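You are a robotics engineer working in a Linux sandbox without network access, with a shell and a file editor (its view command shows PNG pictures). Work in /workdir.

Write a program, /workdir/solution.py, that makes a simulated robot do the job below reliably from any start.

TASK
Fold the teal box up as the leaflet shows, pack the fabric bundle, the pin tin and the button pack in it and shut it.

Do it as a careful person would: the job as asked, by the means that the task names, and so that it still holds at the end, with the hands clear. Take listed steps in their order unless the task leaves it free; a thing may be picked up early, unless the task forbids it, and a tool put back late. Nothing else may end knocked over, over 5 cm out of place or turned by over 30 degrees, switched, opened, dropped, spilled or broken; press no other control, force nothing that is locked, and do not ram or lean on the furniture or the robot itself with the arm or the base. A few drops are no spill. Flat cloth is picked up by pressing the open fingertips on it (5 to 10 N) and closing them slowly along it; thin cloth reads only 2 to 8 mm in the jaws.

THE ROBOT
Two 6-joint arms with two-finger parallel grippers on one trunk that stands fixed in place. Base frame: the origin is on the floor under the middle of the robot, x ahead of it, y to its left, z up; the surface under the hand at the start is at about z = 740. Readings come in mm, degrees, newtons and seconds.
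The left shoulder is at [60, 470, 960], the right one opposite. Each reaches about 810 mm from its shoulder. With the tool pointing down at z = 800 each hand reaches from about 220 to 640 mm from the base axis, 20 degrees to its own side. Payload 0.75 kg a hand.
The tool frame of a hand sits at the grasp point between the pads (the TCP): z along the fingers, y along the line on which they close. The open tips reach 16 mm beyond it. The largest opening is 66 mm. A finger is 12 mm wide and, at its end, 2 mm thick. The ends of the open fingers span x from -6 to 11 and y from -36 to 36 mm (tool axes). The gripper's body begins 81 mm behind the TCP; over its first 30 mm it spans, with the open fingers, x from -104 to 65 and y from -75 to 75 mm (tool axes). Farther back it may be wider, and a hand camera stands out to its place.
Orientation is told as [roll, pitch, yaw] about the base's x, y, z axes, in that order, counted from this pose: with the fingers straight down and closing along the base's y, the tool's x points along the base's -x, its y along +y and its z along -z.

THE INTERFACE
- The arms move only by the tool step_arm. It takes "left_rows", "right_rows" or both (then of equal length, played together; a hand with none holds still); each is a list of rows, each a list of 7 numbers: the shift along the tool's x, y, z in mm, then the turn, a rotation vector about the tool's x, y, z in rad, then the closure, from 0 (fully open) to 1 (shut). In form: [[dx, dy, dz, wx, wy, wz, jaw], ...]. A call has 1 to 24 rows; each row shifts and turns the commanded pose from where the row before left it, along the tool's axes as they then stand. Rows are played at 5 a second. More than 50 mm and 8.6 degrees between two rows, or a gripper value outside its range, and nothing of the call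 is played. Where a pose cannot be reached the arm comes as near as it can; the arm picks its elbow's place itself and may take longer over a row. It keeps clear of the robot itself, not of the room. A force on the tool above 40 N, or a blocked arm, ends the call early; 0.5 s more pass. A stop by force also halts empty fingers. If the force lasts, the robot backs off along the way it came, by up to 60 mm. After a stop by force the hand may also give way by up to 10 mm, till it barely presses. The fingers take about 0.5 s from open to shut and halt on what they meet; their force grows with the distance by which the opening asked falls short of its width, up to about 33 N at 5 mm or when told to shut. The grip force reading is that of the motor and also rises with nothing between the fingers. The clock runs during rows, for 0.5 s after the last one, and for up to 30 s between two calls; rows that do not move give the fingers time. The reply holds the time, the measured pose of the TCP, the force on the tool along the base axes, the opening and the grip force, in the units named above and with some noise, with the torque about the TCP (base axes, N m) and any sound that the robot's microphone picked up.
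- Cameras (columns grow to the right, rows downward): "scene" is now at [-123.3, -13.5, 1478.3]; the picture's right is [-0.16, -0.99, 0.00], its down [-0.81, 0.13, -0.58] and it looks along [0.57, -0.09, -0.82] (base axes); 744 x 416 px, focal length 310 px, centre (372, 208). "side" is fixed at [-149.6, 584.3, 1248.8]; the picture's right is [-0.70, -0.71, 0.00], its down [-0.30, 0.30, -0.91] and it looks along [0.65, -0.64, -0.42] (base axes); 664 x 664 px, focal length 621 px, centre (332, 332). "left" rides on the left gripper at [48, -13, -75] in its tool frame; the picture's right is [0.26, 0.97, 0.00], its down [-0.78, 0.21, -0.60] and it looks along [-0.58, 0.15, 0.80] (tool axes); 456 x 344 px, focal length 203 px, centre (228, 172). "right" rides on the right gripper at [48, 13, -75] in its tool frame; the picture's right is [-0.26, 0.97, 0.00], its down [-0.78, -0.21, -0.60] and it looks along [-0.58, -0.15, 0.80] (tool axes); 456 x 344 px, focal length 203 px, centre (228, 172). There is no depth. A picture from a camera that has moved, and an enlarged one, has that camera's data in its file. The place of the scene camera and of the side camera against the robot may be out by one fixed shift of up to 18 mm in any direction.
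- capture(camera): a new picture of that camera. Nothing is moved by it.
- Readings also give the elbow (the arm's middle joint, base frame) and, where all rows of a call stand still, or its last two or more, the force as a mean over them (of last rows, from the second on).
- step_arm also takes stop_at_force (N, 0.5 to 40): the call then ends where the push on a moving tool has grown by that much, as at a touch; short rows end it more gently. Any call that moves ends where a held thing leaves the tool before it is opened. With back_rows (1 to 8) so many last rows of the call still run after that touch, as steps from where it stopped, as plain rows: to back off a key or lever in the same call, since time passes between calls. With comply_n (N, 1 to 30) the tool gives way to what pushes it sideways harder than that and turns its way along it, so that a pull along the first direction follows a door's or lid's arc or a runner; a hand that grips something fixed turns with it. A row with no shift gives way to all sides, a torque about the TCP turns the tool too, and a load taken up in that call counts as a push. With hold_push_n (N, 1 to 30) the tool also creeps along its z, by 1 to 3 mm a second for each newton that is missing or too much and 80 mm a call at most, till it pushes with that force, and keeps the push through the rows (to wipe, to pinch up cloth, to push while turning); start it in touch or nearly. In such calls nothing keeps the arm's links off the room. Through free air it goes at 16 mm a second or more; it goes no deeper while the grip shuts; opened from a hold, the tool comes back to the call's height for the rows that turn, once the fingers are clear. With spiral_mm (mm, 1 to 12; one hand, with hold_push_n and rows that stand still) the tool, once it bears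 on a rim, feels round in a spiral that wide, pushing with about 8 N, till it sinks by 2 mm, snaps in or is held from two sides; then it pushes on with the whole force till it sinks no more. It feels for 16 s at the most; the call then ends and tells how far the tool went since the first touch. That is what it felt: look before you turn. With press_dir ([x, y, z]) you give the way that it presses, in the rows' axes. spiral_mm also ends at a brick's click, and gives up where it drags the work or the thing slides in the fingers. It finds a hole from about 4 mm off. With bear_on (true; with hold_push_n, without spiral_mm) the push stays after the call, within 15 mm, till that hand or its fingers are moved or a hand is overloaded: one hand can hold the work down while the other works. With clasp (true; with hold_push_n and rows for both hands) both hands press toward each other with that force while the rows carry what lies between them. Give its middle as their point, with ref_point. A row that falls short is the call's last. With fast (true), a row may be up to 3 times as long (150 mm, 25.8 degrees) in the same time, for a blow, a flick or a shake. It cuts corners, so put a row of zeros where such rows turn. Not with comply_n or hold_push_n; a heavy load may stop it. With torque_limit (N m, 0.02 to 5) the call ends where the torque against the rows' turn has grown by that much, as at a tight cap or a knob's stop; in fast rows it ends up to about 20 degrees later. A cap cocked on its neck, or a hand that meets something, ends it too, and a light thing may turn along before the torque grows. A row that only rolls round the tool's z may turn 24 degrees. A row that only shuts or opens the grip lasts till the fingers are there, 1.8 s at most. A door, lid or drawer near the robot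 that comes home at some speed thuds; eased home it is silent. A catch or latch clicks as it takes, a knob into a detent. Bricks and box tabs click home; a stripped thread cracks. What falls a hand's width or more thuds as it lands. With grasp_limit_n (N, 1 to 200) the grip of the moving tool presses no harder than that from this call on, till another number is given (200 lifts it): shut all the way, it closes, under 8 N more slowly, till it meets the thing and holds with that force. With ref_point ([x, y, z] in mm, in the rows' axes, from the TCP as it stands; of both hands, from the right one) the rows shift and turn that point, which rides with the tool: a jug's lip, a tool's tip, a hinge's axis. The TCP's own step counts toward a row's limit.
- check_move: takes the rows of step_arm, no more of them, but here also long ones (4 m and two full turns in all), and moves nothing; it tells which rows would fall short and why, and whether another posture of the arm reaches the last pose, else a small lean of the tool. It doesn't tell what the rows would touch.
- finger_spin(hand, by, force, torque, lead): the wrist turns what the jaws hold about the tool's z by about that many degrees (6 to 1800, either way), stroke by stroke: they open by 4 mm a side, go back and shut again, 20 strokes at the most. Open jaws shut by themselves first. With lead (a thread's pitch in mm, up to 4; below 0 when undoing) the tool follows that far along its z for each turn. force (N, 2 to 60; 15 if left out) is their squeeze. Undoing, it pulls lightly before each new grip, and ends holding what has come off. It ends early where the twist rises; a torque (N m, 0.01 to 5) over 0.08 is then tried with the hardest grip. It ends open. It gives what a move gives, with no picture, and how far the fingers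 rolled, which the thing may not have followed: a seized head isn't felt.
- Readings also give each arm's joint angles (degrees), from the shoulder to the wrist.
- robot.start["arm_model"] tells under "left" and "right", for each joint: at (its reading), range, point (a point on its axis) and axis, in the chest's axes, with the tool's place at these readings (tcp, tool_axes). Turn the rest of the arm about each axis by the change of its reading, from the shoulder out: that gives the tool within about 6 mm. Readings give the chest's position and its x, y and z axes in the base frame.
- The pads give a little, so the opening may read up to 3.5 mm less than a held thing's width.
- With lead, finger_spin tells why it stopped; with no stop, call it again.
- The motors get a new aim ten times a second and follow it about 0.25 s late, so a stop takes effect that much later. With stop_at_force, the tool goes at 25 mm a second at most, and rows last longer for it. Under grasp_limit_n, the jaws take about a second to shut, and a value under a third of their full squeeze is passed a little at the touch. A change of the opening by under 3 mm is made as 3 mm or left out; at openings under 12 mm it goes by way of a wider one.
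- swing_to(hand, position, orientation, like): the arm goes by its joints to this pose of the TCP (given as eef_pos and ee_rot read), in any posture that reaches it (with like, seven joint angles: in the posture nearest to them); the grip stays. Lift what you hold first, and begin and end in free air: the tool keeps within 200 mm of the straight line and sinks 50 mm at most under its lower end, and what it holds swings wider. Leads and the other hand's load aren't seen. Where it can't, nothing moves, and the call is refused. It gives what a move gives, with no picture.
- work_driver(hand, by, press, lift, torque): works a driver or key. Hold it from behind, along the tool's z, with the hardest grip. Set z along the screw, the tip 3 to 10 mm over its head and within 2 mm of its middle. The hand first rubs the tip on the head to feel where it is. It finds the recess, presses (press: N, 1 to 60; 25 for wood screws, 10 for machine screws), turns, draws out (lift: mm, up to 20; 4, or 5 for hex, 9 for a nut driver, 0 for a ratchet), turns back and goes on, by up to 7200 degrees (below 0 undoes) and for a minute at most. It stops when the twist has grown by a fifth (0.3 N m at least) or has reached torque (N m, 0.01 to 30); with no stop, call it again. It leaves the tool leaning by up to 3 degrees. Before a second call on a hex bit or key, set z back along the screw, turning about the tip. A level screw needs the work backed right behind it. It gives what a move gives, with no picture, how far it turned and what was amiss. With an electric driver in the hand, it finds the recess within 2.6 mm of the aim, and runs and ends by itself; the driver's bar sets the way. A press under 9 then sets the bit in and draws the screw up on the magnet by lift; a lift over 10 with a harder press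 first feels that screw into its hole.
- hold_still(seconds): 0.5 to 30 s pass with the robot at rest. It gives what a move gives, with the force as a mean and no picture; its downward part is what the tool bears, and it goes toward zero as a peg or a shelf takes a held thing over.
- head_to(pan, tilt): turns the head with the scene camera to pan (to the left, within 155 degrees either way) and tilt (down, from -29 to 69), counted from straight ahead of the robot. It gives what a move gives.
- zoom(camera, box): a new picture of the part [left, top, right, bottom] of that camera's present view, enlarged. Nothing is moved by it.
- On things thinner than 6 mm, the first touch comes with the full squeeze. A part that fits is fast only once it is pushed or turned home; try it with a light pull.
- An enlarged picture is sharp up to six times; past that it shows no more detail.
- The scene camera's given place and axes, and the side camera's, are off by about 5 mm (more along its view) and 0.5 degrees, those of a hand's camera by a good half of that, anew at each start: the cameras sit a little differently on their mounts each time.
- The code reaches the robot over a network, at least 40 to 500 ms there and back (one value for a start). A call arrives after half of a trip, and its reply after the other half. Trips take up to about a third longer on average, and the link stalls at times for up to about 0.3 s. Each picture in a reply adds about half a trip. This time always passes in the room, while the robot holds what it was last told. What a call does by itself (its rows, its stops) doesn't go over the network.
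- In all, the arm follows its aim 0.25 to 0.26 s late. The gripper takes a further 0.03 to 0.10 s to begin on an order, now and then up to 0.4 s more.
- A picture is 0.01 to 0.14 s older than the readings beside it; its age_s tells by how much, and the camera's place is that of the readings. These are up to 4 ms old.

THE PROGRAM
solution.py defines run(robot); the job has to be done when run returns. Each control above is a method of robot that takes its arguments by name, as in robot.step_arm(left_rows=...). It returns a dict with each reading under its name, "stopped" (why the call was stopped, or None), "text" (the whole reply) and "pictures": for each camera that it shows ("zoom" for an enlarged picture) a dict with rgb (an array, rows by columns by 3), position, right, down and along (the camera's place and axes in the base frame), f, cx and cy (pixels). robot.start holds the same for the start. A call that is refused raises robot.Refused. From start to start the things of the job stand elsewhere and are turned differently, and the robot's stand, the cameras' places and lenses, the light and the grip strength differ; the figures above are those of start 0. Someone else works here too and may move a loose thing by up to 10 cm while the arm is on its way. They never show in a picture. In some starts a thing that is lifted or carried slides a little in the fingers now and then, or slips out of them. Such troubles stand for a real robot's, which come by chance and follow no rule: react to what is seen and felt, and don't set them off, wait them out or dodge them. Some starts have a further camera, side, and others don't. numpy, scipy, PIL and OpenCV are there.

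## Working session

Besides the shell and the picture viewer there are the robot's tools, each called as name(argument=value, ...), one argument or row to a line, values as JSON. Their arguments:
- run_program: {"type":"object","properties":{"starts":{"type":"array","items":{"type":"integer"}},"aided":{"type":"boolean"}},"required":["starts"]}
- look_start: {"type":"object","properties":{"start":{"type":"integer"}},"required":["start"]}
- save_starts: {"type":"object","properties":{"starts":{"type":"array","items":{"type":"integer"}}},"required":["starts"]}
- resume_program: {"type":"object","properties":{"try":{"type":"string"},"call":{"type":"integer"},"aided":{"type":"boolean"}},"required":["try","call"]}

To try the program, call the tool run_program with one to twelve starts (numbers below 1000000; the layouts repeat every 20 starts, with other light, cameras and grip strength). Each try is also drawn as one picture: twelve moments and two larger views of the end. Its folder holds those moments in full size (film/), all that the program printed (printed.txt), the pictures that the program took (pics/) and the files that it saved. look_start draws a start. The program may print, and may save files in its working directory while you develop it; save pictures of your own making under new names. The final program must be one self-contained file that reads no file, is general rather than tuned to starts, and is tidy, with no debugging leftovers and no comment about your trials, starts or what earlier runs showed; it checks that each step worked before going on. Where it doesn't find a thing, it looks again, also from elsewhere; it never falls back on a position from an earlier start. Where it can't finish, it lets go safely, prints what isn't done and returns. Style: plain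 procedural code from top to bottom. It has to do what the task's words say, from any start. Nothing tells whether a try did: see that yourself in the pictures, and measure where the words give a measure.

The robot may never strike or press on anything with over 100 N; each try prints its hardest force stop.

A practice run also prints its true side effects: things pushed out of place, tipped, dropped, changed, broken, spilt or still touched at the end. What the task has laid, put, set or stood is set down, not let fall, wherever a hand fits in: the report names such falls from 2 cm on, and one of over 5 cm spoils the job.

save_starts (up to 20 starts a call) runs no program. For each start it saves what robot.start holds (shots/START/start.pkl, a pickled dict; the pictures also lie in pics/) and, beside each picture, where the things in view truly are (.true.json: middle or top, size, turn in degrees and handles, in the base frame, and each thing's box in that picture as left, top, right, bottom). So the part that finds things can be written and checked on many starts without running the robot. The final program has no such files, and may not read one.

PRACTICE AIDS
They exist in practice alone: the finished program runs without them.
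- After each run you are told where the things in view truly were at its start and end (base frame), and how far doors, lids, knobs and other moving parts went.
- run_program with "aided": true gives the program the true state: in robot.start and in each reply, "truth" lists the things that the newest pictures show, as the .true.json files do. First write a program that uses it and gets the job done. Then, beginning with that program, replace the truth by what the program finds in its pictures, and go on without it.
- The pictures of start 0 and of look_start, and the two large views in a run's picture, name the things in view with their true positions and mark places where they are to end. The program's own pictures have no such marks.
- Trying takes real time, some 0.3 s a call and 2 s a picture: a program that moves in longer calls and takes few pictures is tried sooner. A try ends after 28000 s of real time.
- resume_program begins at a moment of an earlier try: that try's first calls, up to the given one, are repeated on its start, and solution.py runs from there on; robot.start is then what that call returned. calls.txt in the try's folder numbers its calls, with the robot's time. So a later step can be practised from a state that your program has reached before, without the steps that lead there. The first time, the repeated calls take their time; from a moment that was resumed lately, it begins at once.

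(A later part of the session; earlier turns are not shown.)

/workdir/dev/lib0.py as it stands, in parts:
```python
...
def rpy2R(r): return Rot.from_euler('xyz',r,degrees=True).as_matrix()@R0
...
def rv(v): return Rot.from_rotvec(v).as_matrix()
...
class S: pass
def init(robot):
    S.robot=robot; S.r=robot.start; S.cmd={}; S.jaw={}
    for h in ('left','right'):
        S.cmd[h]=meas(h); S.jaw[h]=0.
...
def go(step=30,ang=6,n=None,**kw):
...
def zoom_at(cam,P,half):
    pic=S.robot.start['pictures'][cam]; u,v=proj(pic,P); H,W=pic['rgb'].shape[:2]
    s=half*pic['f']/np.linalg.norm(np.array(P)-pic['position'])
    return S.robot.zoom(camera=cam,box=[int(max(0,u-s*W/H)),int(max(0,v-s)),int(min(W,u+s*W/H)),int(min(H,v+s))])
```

View /workdir/pics/m.png

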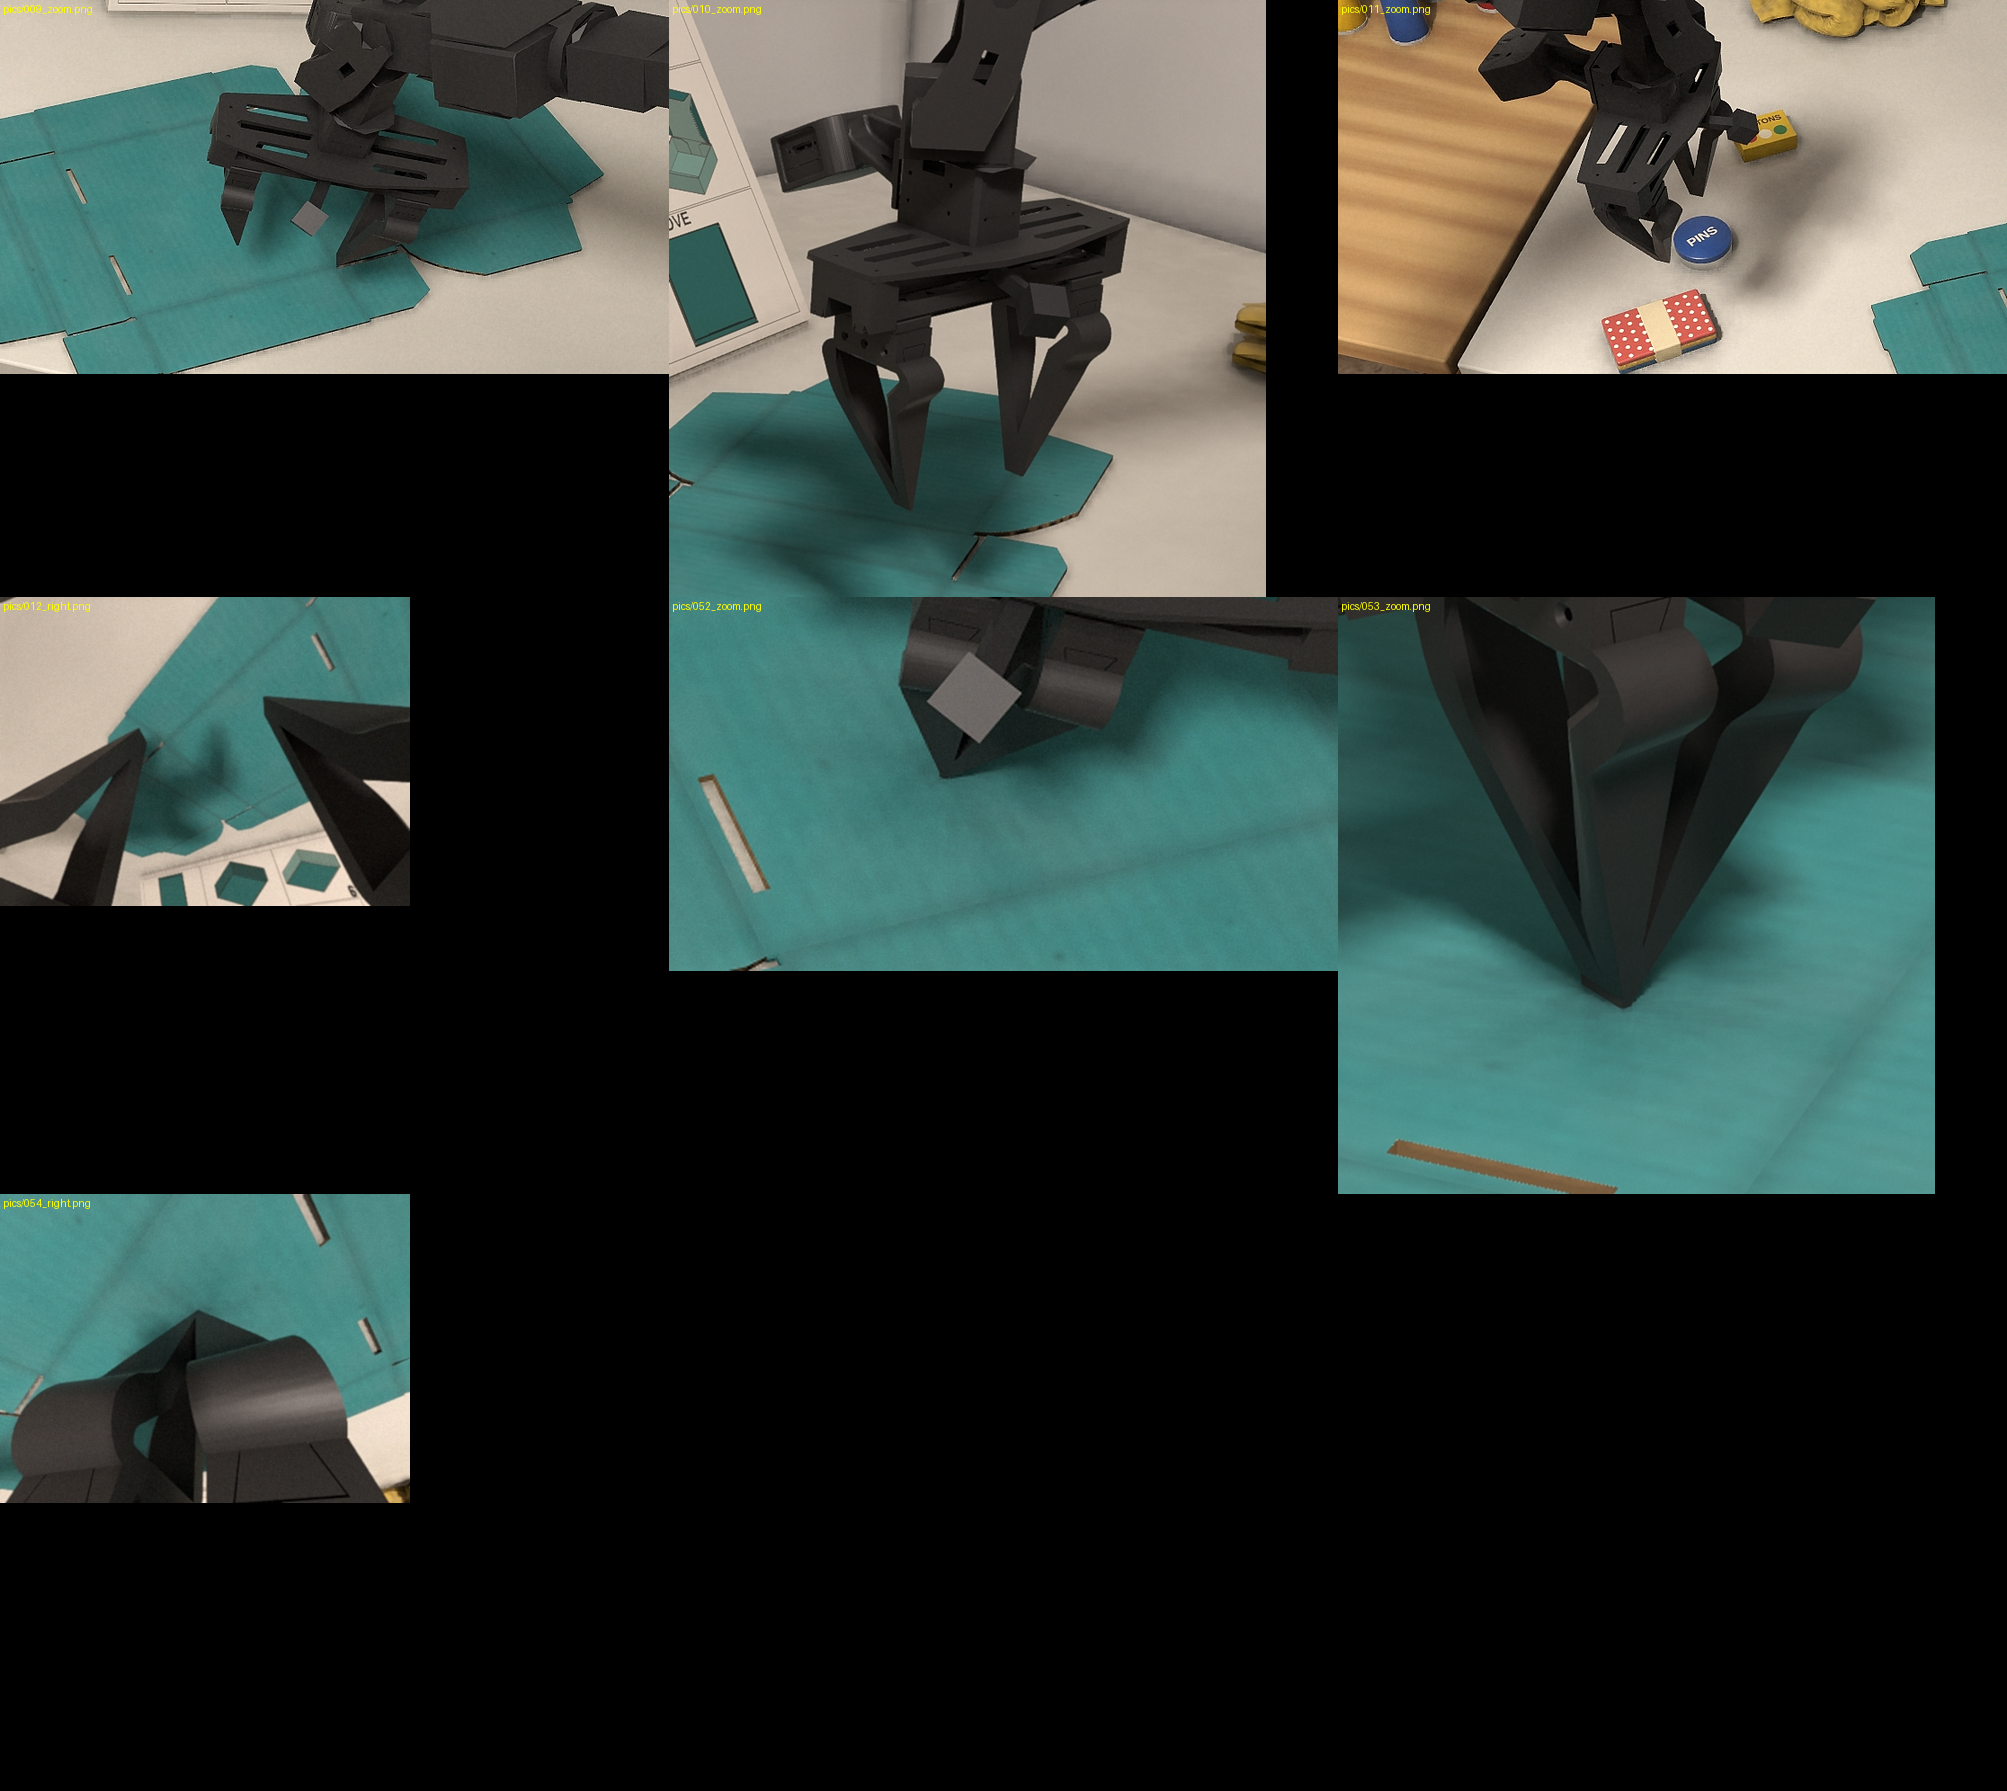

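```bash
cd /workdir; cat > dev/rect.py <<'E'
import numpy as np, cv2, json
def load(f):
    p=json.load(open(f[:-4]+'.json')); p={k:np.array(v) if isinstance(v,list) else v for k,v in p.items()}
    p['rgb']=cv2.imread(f)[:,:,::-1].copy(); return p
def proj(pic,P):
    d=np.array(P,float)-pic['position']; z=d@pic['along']
    return np.stack([pic['cx']+pic['f']*(d@pic['right'])/z,pic['cy']+pic['f']*(d@pic['down'])/z],-1)
if __name__=='__main__':
    p=load('runs/003_start2/pics/008_zoom.png')
    a=np.radians(-150); R=np.array([[np.cos(a),-np.sin(a),0],[np.sin(a),np.cos(a),0],[0,0,1]]); c=np.array([459,-90,743.])
    s=3
    Y,X=np.meshgrid(np.arange(-220,380,1/s),np.arange(-160,160,1/s))
    P=np.stack([X,Y,0*X],-1)@R.T+c
    uv=proj(p,P).astype(np.float32)-0.5
    im=cv2.remap(p['rgb'],uv[...,0],uv[...,1],cv2.INTER_CUBIC)
    for y in range(-200,380,50): cv2.line(im,((y+220)*s,0),((y+220)*s,15),(255,0,0)); cv2.putText(im,str(y),((y+220)*s,25),0,0.4,(255,0,0))
    for x in range(-150,160,50): cv2.line(im,(0,(x+160)*s),(15,(x+160)*s),(255,0,0)); cv2.putText(im,str(x),(15,(x+160)*s),0,0.4,(255,0,0))
    cv2.imwrite('pics/m.png',im[:,:,::-1])
E
python3 dev/rect.py
```

```text
(no output)
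```

View /workdir/pics/m.png

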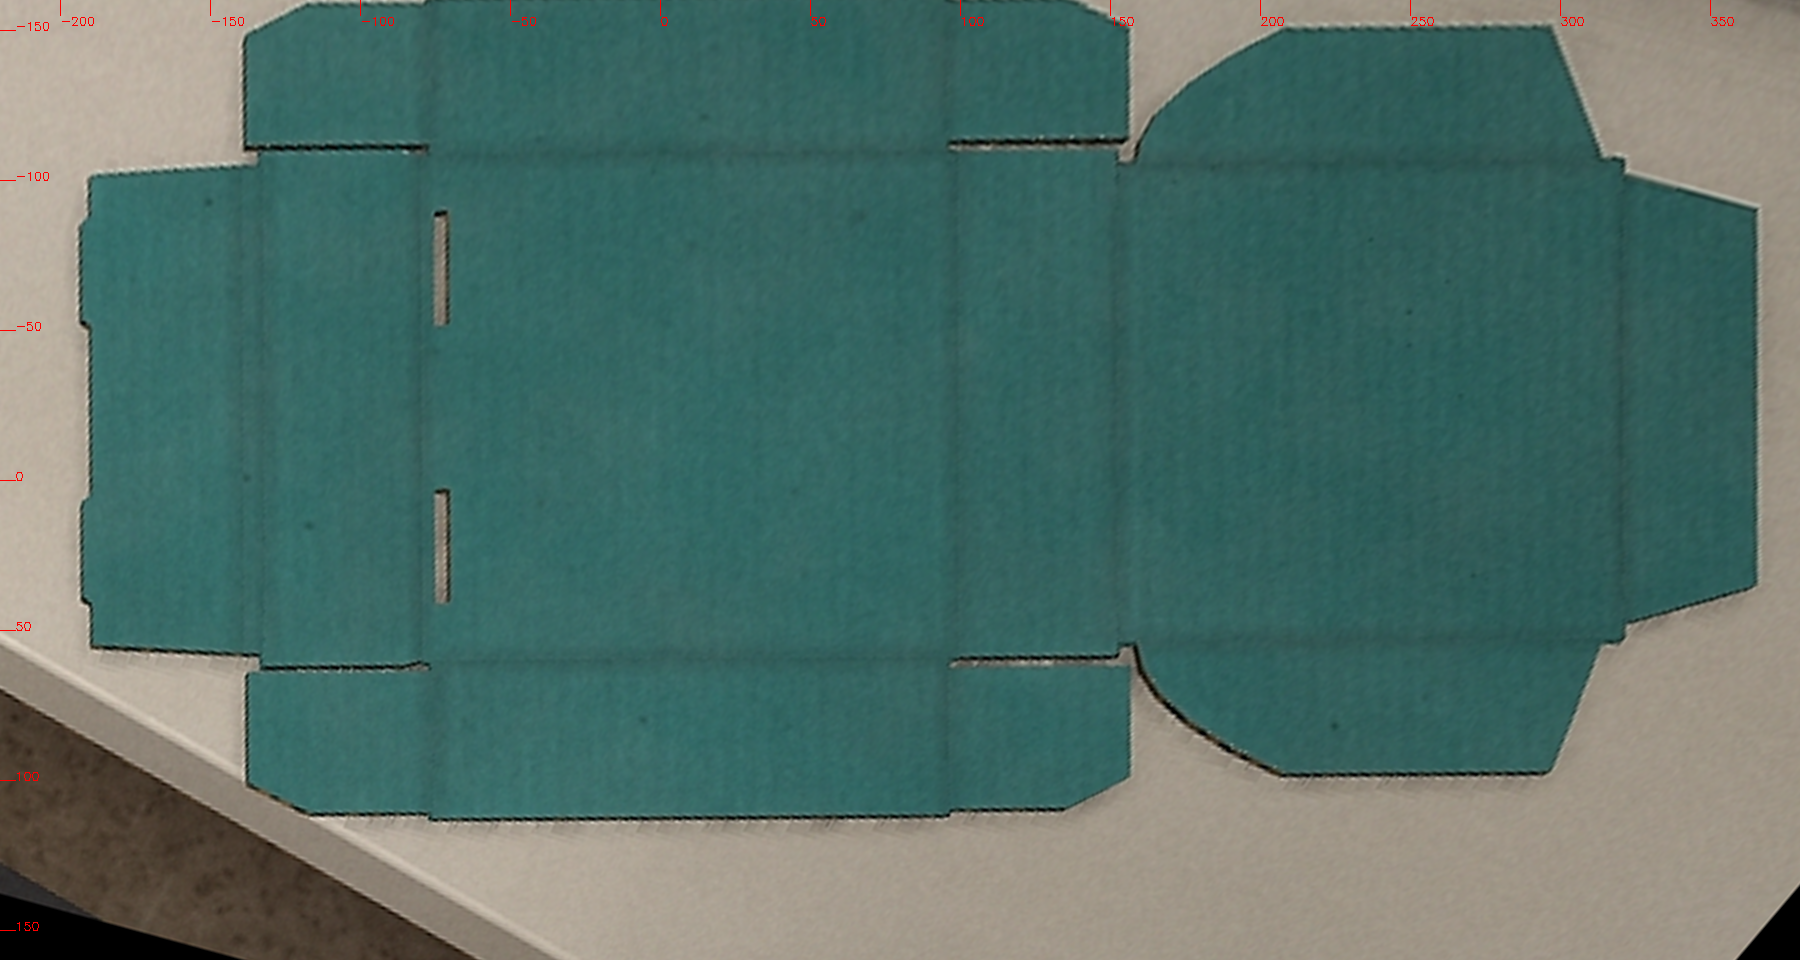

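```bash
cd /workdir; cat > dev/kin.py <<'E'
def rx(a): return rv([a,0,0])
def ry(a): return rv([0,a,0])
def rz(a): return rv([0,0,a])
SH={'left':np.array([60.,470.,960.]),'right':np.array([60.,-470.,960.])}
RT=np.array([[0,0,1.],[0,1,0],[-1,0,0]])
UP=np.array([59.55,0,300.])
def fk(h,q,full=False):
    A=rz(q[0]); B=A@ry(q[1]); e=SH[h]+B@UP; C=B@ry(q[2]-np.pi/2); w=e+300*C[:,0]
    D=C@rx(q[3]); E=D@ry(q[4]); R=E@rx(q[5])@RT; p=w+199.7*R[:,2]
    if full: return p,R,[SH[h],SH[h],e,w,w,w],[A[:,2],A[:,1],A[:,1],C[:,0],D[:,1],E[:,0]]
    return p,R
def jac(h,q):
    p,R,P,A=fk(h,q,True)
    return np.array([np.r_[np.cross(a,p-o),a] for o,a in zip(P,A)]).T
def ik(h,p,R,like=None):
    w=np.array(p)-199.7*R[:,2]-SH[h]; q0=np.arctan2(w[1],w[0]); r=np.hypot(w[0],w[1]); d=np.hypot(r,w[2]); a=np.linalg.norm(UP)
    if d>a+300-0.01: return None
    el=np.arctan2(w[2],r); q1=np.pi/2-el-np.arccos((a*a+d*d-9e4)/(2*a*d))-np.arctan2(UP[0],UP[2])
    f=np.arccos((9e4+d*d-a*a)/(600*d))-el; q2=f-q1+np.pi/2
    M=(rz(q0)@ry(f)).T@R@RT.T
    q4=np.arccos(np.clip(M[0,0],-1,1)); q3=np.arctan2(M[1,0],-M[2,0]); q5=np.arctan2(M[0,1],M[0,2])
    return np.array([q0,q1,q2,q3,q4,q5])
E
cat > dev/e2.py <<'E'
def run(robot):
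    init(robot); log=[]
    rng=np.random.default_rng(1)
    def rec(tag,pic=None):
        log.append(dict(tag=tag,cmd=dict(S.cmd),r={k:v for k,v in S.r.items() if k not in('pictures','text')},pic=pic))
    rec('start')
    log[0]['pic']=robot.start['pictures']
    park={'left':([330,400,1000],rpy2R([0,0,0]),0),'right':([330,-400,1000],rpy2R([0,0,0]),0)}
    go(**park); rec('park')
    r=zoom_at('scene',[400,-100,740],170); rec('zoom',r['pictures'])
    for h,sg in (('right',-1),('left',1)):
        k=0
        while k<22:
            p=np.array([rng.uniform(300,500),rng.uniform(-50,200)*sg-40,rng.uniform(800,950)])
            R=rpy2R([rng.uniform(-35,35),rng.uniform(-30,25),0])@rz(rng.uniform(-1.3,1.3))
            q=ik(h,p,R)
            if q is None or q[2]<0.5 or q[4]<0.3 or q[4]>2: continue
            k+=1
            go(**{h:(p,R,0)}); rec(h)
            d=rng.normal(size=3)*3
            rec(h+'pic',robot.capture(camera=h)['pictures'])
            go(**{h:(p+d,R@rv(rng.normal(size=3)*0.01),0)}); rec(h)
        go(**{h:park[h]})
    pickle.dump(log,open('log.pkl','wb'))
E
cat dev/lib0.py dev/kin.py dev/e2.py > solution.py
```

```text
(no output)
```

run_program(
  starts=[13,6],
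  aided=true,
)

```text
start 13: the program ran to its end; ended at 202 s after 136 calls; force stops 0; side effects: none; picture: runs/005_start13/film.png
truly, at the start (base frame, mm): teal box middle [395.0, -23.0, 741.0], turned 175.0 degrees; fabric bundle middle [391.0, 321.0, 749.0], turned -92.0 degrees; teal box inside top [394.0, -25.0, 743.0], turned 175.0 degrees; pin tin middle [488.0, 309.0, 749.0], turned 62.0 degrees; button pack middle [312.0, 246.0, 749.0], turned 36.0 degrees; teal box right side middle [288.0, -13.0, 741.0], turned to -0.0 degrees (shut 90.0, open 0.0); teal box back wall middle [385.0, -135.0, 741.0], turned to -0.0 degrees (shut 90.0, open 0.0); teal box right back ear middle [278.0, -125.0, 741.0], turned to 0.0 degrees (shut 90.0, open 0.0); teal box inner wall middle [410.0, 146.0, 741.0], turned to -0.0 degrees (shut 90.0, open 0.0); teal box front wall middle [405.0, 89.0, 741.0], turned to -0.0 degrees (shut 90.0, open 0.0); teal box left side middle [501.0, -32.0, 741.0], turned to -0.0 degrees (shut 90.0, open 0.0); teal box right front ear middle [298.0, 99.0, 741.0], turned to -0.0 degrees (shut 90.0, open 0.0); teal box wall top middle [407.0, 118.0, 741.0], turned to -0.0 degrees (shut 90.0, open 0.0); teal box left back ear middle [491.0, -144.0, 741.0], turned to 0.0 degrees (shut 90.0, open 0.0); teal box left front ear middle [511.0, 80.0, 741.0], turned to -0.0 degrees (shut 90.0, open 0.0); teal box lid middle [375.0, -241.0, 741.0], turned to 0.0 degrees (shut 90.0, open 0.0)
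truly, at the end (base frame, mm): teal box middle [395.0, -23.0, 741.0], turned 175.0 degrees; fabric bundle middle [391.0, 321.0, 749.0], turned -92.0 degrees; teal box inside top [394.0, -25.0, 743.0], turned 175.0 degrees; pin tin middle [488.0, 309.0, 749.0], turned 62.0 degrees; button pack middle [312.0, 246.0, 749.0], turned 36.0 degrees; teal box lid flap middle [366.0, -343.0, 741.0], turned to 0.0 degrees (shut 90.0, open 0.0); teal box lid middle [375.0, -241.0, 741.0], turned to 0.0 degrees (shut 90.0, open 0.0); teal box right lid wing middle [278.0, -236.0, 741.0], turned to 0.0 degrees (shut 90.0, open 0.0); teal box left lid wing middle [471.0, -253.0, 741.0], turned to 0.0 degrees (shut 90.0, open 0.0); folded yellow t-shirt middle [368.0, -653.0, 771.0], turned -89.0 degrees; folded yellow t-shirt middle [366.0, -650.0, 750.0], turned -91.0 degrees; teal box inner wall middle [410.0, 146.0, 741.0], turned to -0.0 degrees (shut 90.0, open 0.0); teal box back wall middle [385.0, -135.0, 741.0], turned to -0.0 degrees (shut 90.0, open 0.0); teal box right back ear middle [278.0, -125.0, 741.0], turned to 0.0 degrees (shut 90.0, open 0.0); teal box wall top middle [407.0, 118.0, 741.0], turned to -0.0 degrees (shut 90.0, open 0.0); teal box left back ear middle [491.0, -144.0, 741.0], turned to 0.0 degrees (shut 90.0, open 0.0)
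truly, parts that move: teal box right side turns from 90 (shut) to 0 (open) degrees: -0 at the start, -0 to -0 on the way, -0 at the end; teal box back wall turns from 90 (shut) to 0 (open) degrees: -0 at the start, -0 to -0 on the way, -0 at the end; teal box right back ear turns from 90 (shut) to 0 (open) degrees: 0 at the start, 0 to 0 on the way, 0 at the end; teal box inner wall turns from 90 (shut) to 0 (open) degrees: -0 at the start, -0 to -0 on the way, -0 at the end; teal box front wall turns from 90 (shut) to 0 (open) degrees: -0 at the start, -0 to -0 on the way, -0 at the end; teal box left side turns from 90 (shut) to 0 (open) degrees: -0 at the start, -0 to -0 on the way, -0 at the end; teal box right front ear turns from 90 (shut) to 0 (open) degrees: -0 at the start, -0 to -0 on the way, -0 at the end; teal box wall top turns from 90 (shut) to 0 (open) degrees: -0 at the start, -0 to -0 on the way, -0 at the end

start 6: the program ran to its end; ended at 156 s after 136 calls; force stops 0; side effects: none; picture: runs/005_start6/film.png
truly, at the start (base frame, mm): teal box middle [403.0, -74.0, 741.0], turned -171.0 degrees; fabric bundle middle [332.0, 257.0, 749.0], turned -170.0 degrees; teal box inside top [403.0, -76.0, 743.0], turned -171.0 degrees; pin tin middle [535.0, 265.0, 749.0], turned -1.0 degrees; button pack middle [460.0, 231.0, 749.0], turned -98.0 degrees; teal box right side middle [297.0, -91.0, 741.0], turned to -0.0 degrees (shut 90.0, open 0.0); teal box right back ear middle [315.0, -201.0, 741.0], turned to 0.0 degrees (shut 90.0, open 0.0); teal box back wall middle [420.0, -185.0, 741.0], turned to -0.0 degrees (shut 90.0, open 0.0); teal box inner wall middle [376.0, 93.0, 741.0], turned to -0.0 degrees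 (shut 90.0, open 0.0); teal box right front ear middle [279.0, 20.0, 741.0], turned to -0.0 degrees (shut 90.0, open 0.0); teal box front wall middle [385.0, 37.0, 741.0], turned to -0.0 degrees (shut 90.0, open 0.0); teal box wall top middle [380.0, 65.0, 741.0], turned to -0.0 degrees (shut 90.0, open 0.0); teal box left side middle [508.0, -57.0, 741.0], turned to -0.0 degrees (shut 90.0, open 0.0); teal box left back ear middle [526.0, -167.0, 741.0], turned to 0.0 degrees (shut 90.0, open 0.0); teal box left front ear middle [490.0, 54.0, 741.0], turned to -0.0 degrees (shut 90.0, open 0.0); teal box right lid wing middle [342.0, -309.0, 741.0], turned to 0.0 degrees (shut 90.0, open 0.0)
truly, at the end (base frame, mm): teal box middle [403.0, -74.0, 741.0], turned -171.0 degrees; fabric bundle middle [332.0, 257.0, 749.0], turned -170.0 degrees; teal box inside top [403.0, -76.0, 743.0], turned -171.0 degrees; pin tin middle [535.0, 265.0, 749.0], turned -1.0 degrees; button pack middle [460.0, 231.0, 749.0], turned -98.0 degrees; teal box right lid wing middle [342.0, -309.0, 741.0], turned to 0.0 degrees (shut 90.0, open 0.0); teal box lid flap middle [454.0, -392.0, 741.0], turned to 0.0 degrees (shut 90.0, open 0.0); teal box lid middle [437.0, -291.0, 741.0], turned to 0.0 degrees (shut 90.0, open 0.0); teal box right back ear middle [315.0, -201.0, 741.0], turned to 0.0 degrees (shut 90.0, open 0.0); folded yellow t-shirt middle [368.0, -653.0, 771.0], turned -89.0 degrees; teal box back wall middle [420.0, -185.0, 741.0], turned to -0.0 degrees (shut 90.0, open 0.0); teal box left lid wing middle [534.0, -279.0, 741.0], turned to 0.0 degrees (shut 90.0, open 0.0); folded yellow t-shirt middle [366.0, -650.0, 750.0], turned -91.0 degrees; teal box left back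 ear middle [526.0, -167.0, 741.0], turned to 0.0 degrees (shut 90.0, open 0.0); teal box inner wall middle [376.0, 93.0, 741.0], turned to -0.0 degrees (shut 90.0, open 0.0); teal box right side middle [297.0, -91.0, 741.0], turned to -0.0 degrees (shut 90.0, open 0.0)
truly, parts that move: teal box right side turns from 90 (shut) to 0 (open) degrees: -0 at the start, -0 to -0 on the way, -0 at the end; teal box right back ear turns from 90 (shut) to 0 (open) degrees: 0 at the start, 0 to 0 on the way, 0 at the end; teal box back wall turns from 90 (shut) to 0 (open) degrees: -0 at the start, -0 to -0 on the way, -0 at the end; teal box inner wall turns from 90 (shut) to 0 (open) degrees: -0 at the start, -0 to -0 on the way, -0 at the end; teal box right front ear turns from 90 (shut) to 0 (open) degrees: -0 at the start, -0 to -0 on the way, -0 at the end; teal box front wall turns from 90 (shut) to 0 (open) degrees: -0 at the start, -0 to -0 on the way, -0 at the end; teal box wall top turns from 90 (shut) to 0 (open) degrees: -0 at the start, -0 to -0 on the way, -0 at the end; teal box left side turns from 90 (shut) to 0 (open) degrees: -0 at the start, -0 to -0 on the way, -0 at the end
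```

```bash
ls /workdir/runs/*; 
```

```text
/workdir/runs/003_start2:
calls.txt
film
film.png
pics
printed.txt
solution.py

/workdir/runs/004_start2:
calls.txt
film
film.png
pics
printed.txt
solution.py

/workdir/runs/005_start13:
calls.txt
film
film.png
log.pkl
pics
printed.txt
solution.py

/workdir/runs/005_start6:
calls.txt
film
film.png
log.pkl
pics
printed.txt
solution.py
```

```bash
cd /workdir; cat > dev/a1.py <<'E'
exec(open('dev/lib0.py').read()); exec(open('dev/kin.py').read())
np.set_printoptions(precision=2)
import sys
for run in ['005_start13','005_start6']:
  L=pickle.load(open(f'runs/{run}/log.pkl','rb'))
  for h in ('right','left'):
    E=[];T=[];DQ=[];prev=None
    for l in L:
        if l['tag']!=h: continue
        r=l['r']; q=ik(h,r[h+'_eef_pos'],rpy2R(r[h+'_ee_rot'])); qc=ik(h,*l['cmd'][h])
        J=jac(h,q); tau=J.T@np.r_[np.array(r[h+'_wrist_force'])/1000,r[h+'_ft_torque']]
        E.append(np.degrees(qc-q)); T.append(tau); DQ.append(np.degrees(q-prev) if prev is not None else 0*q); prev=q
        if run=='005_start13' and h=='right' and len(E)<16: print(np.degrees(q).round(1),r[h+'_joint angles'],E[-1],tau,DQ[-1].round(0))
    E=np.array(E);T=np.array(T);DQ=np.array(DQ)
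    print(run,h)
    for j in range(6):
        big=np.arange(len(E))%2==0
        up=big&(DQ[:,j]>3); dn=big&(DQ[:,j]<-3)
        A=np.c_[E[:,j],np.ones(len(E))]; c=np.linalg.lstsq(A,T[:,j],rcond=None)[0]
        print(j,'up %.2f+-%.2f dn %.2f+-%.2f'%(E[up,j].mean(),E[up,j].std(),E[dn,j].mean(),E[dn,j].std()),'tau=',c,'res %.2f'%(T[:,j]-A@c).std(), 'tau up %.2f+-%.2f dn %.2f+-%.2f'%(T[up,j].mean(),T[up,j].std(),T[dn,j].mean(),T[dn,j].std()))
E
python3 dev/a1.py
```

```text
[ 24.3  17.3 124.7  63.8  26.9 -46.6] [24.3, 17.3, 0.0, 124.7, 63.6, 27.0, -46.6] [ 0.1   1.15 -0.77 -0.48 -0.58  0.57] [ 1.02 -0.25  2.61 -0.4   1.44 -0.05] [ 0.  0.  0.  0.  0. -0.]
[ 24.7  17.5 124.7  64.7  26.6 -46.5] [24.7, 17.5, 0.0, 124.7, 64.4, 26.7, -46.3] [ 0.16  0.64 -0.61 -1.91 -0.59  1.68] [ 0.18 -0.09  2.01 -0.34  0.89 -0.01] [ 0.  0. -0.  1. -0.  0.]
[ 51.8  16.5 114.4 -30.2  40.6  60.3] [51.8, 16.5, 0.0, 114.4, -30.1, 40.6, 60.2] [ 0.28  1.2  -0.71 -0.67  0.54  0.17] [-0.98  0.43  3.49  0.34  1.74  0.04] [ 27.  -1. -10. -95.  14. 107.]
[ 52.   16.6 114.3 -29.9  41.2  60.3] [52.0, 16.6, 0.0, 114.3, -29.8, 41.2, 60.1] [-0.02  0.88 -0.5   0.23  0.27 -0.28] [-0.49  0.39  2.37  0.13  1.08 -0.08] [ 0.  0. -0.  0.  1.  0.]
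[ 44.2  35.   75.7 -27.7  67.2 127.4] [44.2, 35.0, 0.0, 75.7, -27.6, 67.2, 127.3] [-0.07  1.22 -1.16 -0.33  0.71  0.16] [-1.01  1.21  4.08  0.41  2.55 -0.06] [ -8.  18. -39.   2.  26.  67.]
[ 44.3  35.6  74.9 -27.   67.2 127.5] [44.2, 35.7, 0.0, 74.8, -26.9, 67.2, 127.4] [ 0.09  1.09 -0.84 -0.15 -0.08  0.23] [-1.3   0.95  4.04  0.25  3.06 -0.06] [ 0.  1. -1.  1. -0.  0.]
[ 59.4  39.7  70.9 -11.2  97.3 112.3] [59.4, 39.7, 0.0, 71.0, -11.1, 97.3, 112.2] [ 0.2   1.12 -0.71  0.16  0.66 -0.27] [-0.77  1.19  4.1   0.04  2.43  0.03] [ 15.   4.  -4.  16.  30. -15.]
[ 59.6  39.8  70.9 -11.   97.4 112.3] [59.6, 39.8, 0.0, 70.9, -11.0, 97.4, 112.2] [ 0.23  0.97  0.    0.11 -0.09 -0.  ] [-0.46 -0.35  1.14 -0.18  1.29  0.03] [ 0.  0. -0.  0.  0.  0.]
[ 45.1  -0.4 128.    3.2  25.5  84. ] [45.1, -0.4, 0.0, 127.9, 3.2, 25.5, 83.9] [-0.18 -0.69  0.44 -0.15 -0.45  0.04] [ 0.6   0.61 -2.58  0.11 -1.34 -0.04] [-14. -40.  57.  14. -72. -28.]
[ 45.5  -0.4 128.1   2.4  25.1  84.8] [45.5, -0.4, 0.0, 128.1, 2.4, 25.1, 84.7] [ 0.01 -0.01 -0.04 -0.12  0.09 -0.22] [-0.16 -0.1  -1.9   0.04 -0.75  0.06] [ 0.  0.  0. -1. -0.  1.]
[50.6 43.5 56.  22.5 78.4 16.5] [50.6, 43.5, 0.0, 55.9, 22.5, 78.5, 16.4] [ 0.14  1.24 -1.2  -0.16  0.66 -0.07] [ 1.52  1.66  4.49 -0.25  3.39  0.02] [  5.  44. -72.  20.  53. -68.]
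[50.6 43.7 55.3 23.1 79.  16.7] [50.6, 43.8, 0.0, 55.2, 23.0, 79.1, 16.8] [-0.01  0.66 -0.15  0.25 -0.03 -0.  ] [ 1.23  1.18  3.37 -0.29  2.55 -0.05] [-0.  0. -1.  1.  1.  0.]
[ 35.8  43.5  54.8  -6.8 100.6  -9. ] [35.8, 43.5, 0.0, 54.8, -6.9, 100.6, -9.1] [-0.14  0.94  0.02 -0.82  0.37 -0.31] [ 0.1  -1.58 -1.06  0.03 -0.18  0.04] [-15.  -0.  -0. -30.  22. -26.]
[ 35.8  43.5  55.1  -6.8 100.7  -9.2] [35.8, 43.5, 0.0, 55.2, -6.8, 100.7, -9.2] [ 0.19  0.49 -0.   -0.4   0.43  0.5 ] [-0.16 -0.96 -2.05 -0.22 -1.38  0.06] [-0.  0.  0.  0.  0. -0.]
[ 43.3  18.8 108.5  21.2  48.9  19.9] [43.3, 18.8, 0.0, 108.5, 21.1, 49.0, 19.9] [ 0.31 -1.19  0.59 -0.32 -0.58  0.92] [-0.82 -0.04 -3.58  0.09 -2.08 -0.07] [  7. -25.  53.  28. -52.  29.]
005_start13 right
0 up 0.25+-0.06 dn -0.07+-0.09 tau= [-0.61 -0.05] res 0.82 tau up -0.07+-0.99 dn -0.39+-0.83
1 up 1.09+-0.22 dn -0.87+-0.39 tau= [0.18 0.28] res 1.07 tau up 1.52+-0.32 dn 0.12+-0.49
2 up 0.37+-0.16 dn -0.85+-0.33 tau= [-5.06 -0.66] res 1.26 tau up -3.06+-0.50 dn 4.20+-0.40
3 up -0.20+-0.24 dn -0.53+-0.30 tau= [0.04 0.05] res 0.32 tau up 0.05+-0.30 dn 0.14+-0.35
4 up 0.56+-0.17 dn -0.41+-0.35 tau= [ 1.81 -0.05] res 1.86 tau up 2.49+-1.07 dn -1.96+-0.32
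5 up 0.46+-0.35 dn 0.03+-0.21 tau= [-0.01 -0.  ] res 0.04 tau up -0.00+-0.04 dn 0.00+-0.03
005_start13 left
0 up 0.14+-0.07 dn -0.26+-0.08 tau= [-0.28  0.19] res 0.79 tau up 0.22+-0.81 dn 0.07+-0.70
1 up 0.50+-0.33 dn -1.61+-0.82 tau= [0.66 0.99] res 1.40 tau up 1.95+-1.00 dn -0.18+-0.89
2 up 0.59+-0.18 dn -0.70+-0.59 tau= [-4.48  0.16] res 2.66 tau up -3.73+-0.95 dn 4.59+-1.08
3 up -0.02+-0.37 dn -0.68+-0.25 tau= [0.06 0.01] res 0.22 tau up 0.06+-0.20 dn -0.06+-0.24
4 up 0.10+-0.41 dn -0.51+-0.40 tau= [2.91 0.71] res 2.84 tau up 2.32+-2.79 dn -1.33+-1.98
5 up 0.22+-0.33 dn 0.09+-0.32 tau= [ 0.01 -0.  ] res 0.04 tau up -0.01+-0.05 dn 0.01+-0.04
005_start6 right
0 up 0.22+-0.07 dn -0.08+-0.07 tau= [ 0.11 -0.2 ] res 0.81 tau up -0.26+-0.89 dn -0.49+-0.83
1 up 0.75+-0.18 dn -0.88+-0.37 tau= [0.42 0.28] res 1.06 tau up 1.37+-0.72 dn -0.08+-0.48
2 up 0.57+-0.18 dn -0.61+-0.34 tau= [-5.11  0.24] res 1.19 tau up -3.05+-0.52 dn 4.20+-0.71
3 up -0.04+-0.20 dn -0.47+-0.37 tau= [0.09 0.08] res 0.33 tau up 0.03+-0.26 dn 0.06+-0.39
4 up 0.46+-0.27 dn -0.46+-0.33 tau= [2.61 0.04] res 1.66 tau up 2.66+-0.97 dn -1.84+-0.32
5 up 0.39+-0.30 dn -0.02+-0.32 tau= [-0.03 -0.  ] res 0.04 tau up -0.00+-0.05 dn 0.00+-0.04
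005_start6 left
0 up 0.20+-0.08 dn -0.18+-0.08 tau= [-0.17  0.15] res 0.83 tau up 0.19+-0.87 dn 0.23+-0.98
1 up 0.77+-0.26 dn -1.52+-0.79 tau= [0.6 1. ] res 1.46 tau up 2.25+-0.74 dn -0.13+-0.96
2 up 0.53+-0.20 dn -0.96+-0.45 tau= [-4.63 -0.14] res 2.03 tau up -3.67+-0.92 dn 4.98+-0.46
3 up 0.08+-0.23 dn -0.43+-0.29 tau= [-0.01 -0.03] res 0.20 tau up 0.04+-0.24 dn -0.07+-0.17
4 up 0.42+-0.34 dn -0.54+-0.21 tau= [3.8  0.65] res 2.34 tau up 2.50+-2.86 dn -2.01+-1.01
5 up 0.25+-0.20 dn 0.12+-0.33 tau= [ 0.01 -0.  ] res 0.04 tau up -0.00+-0.04 dn 0.00+-0.03
```

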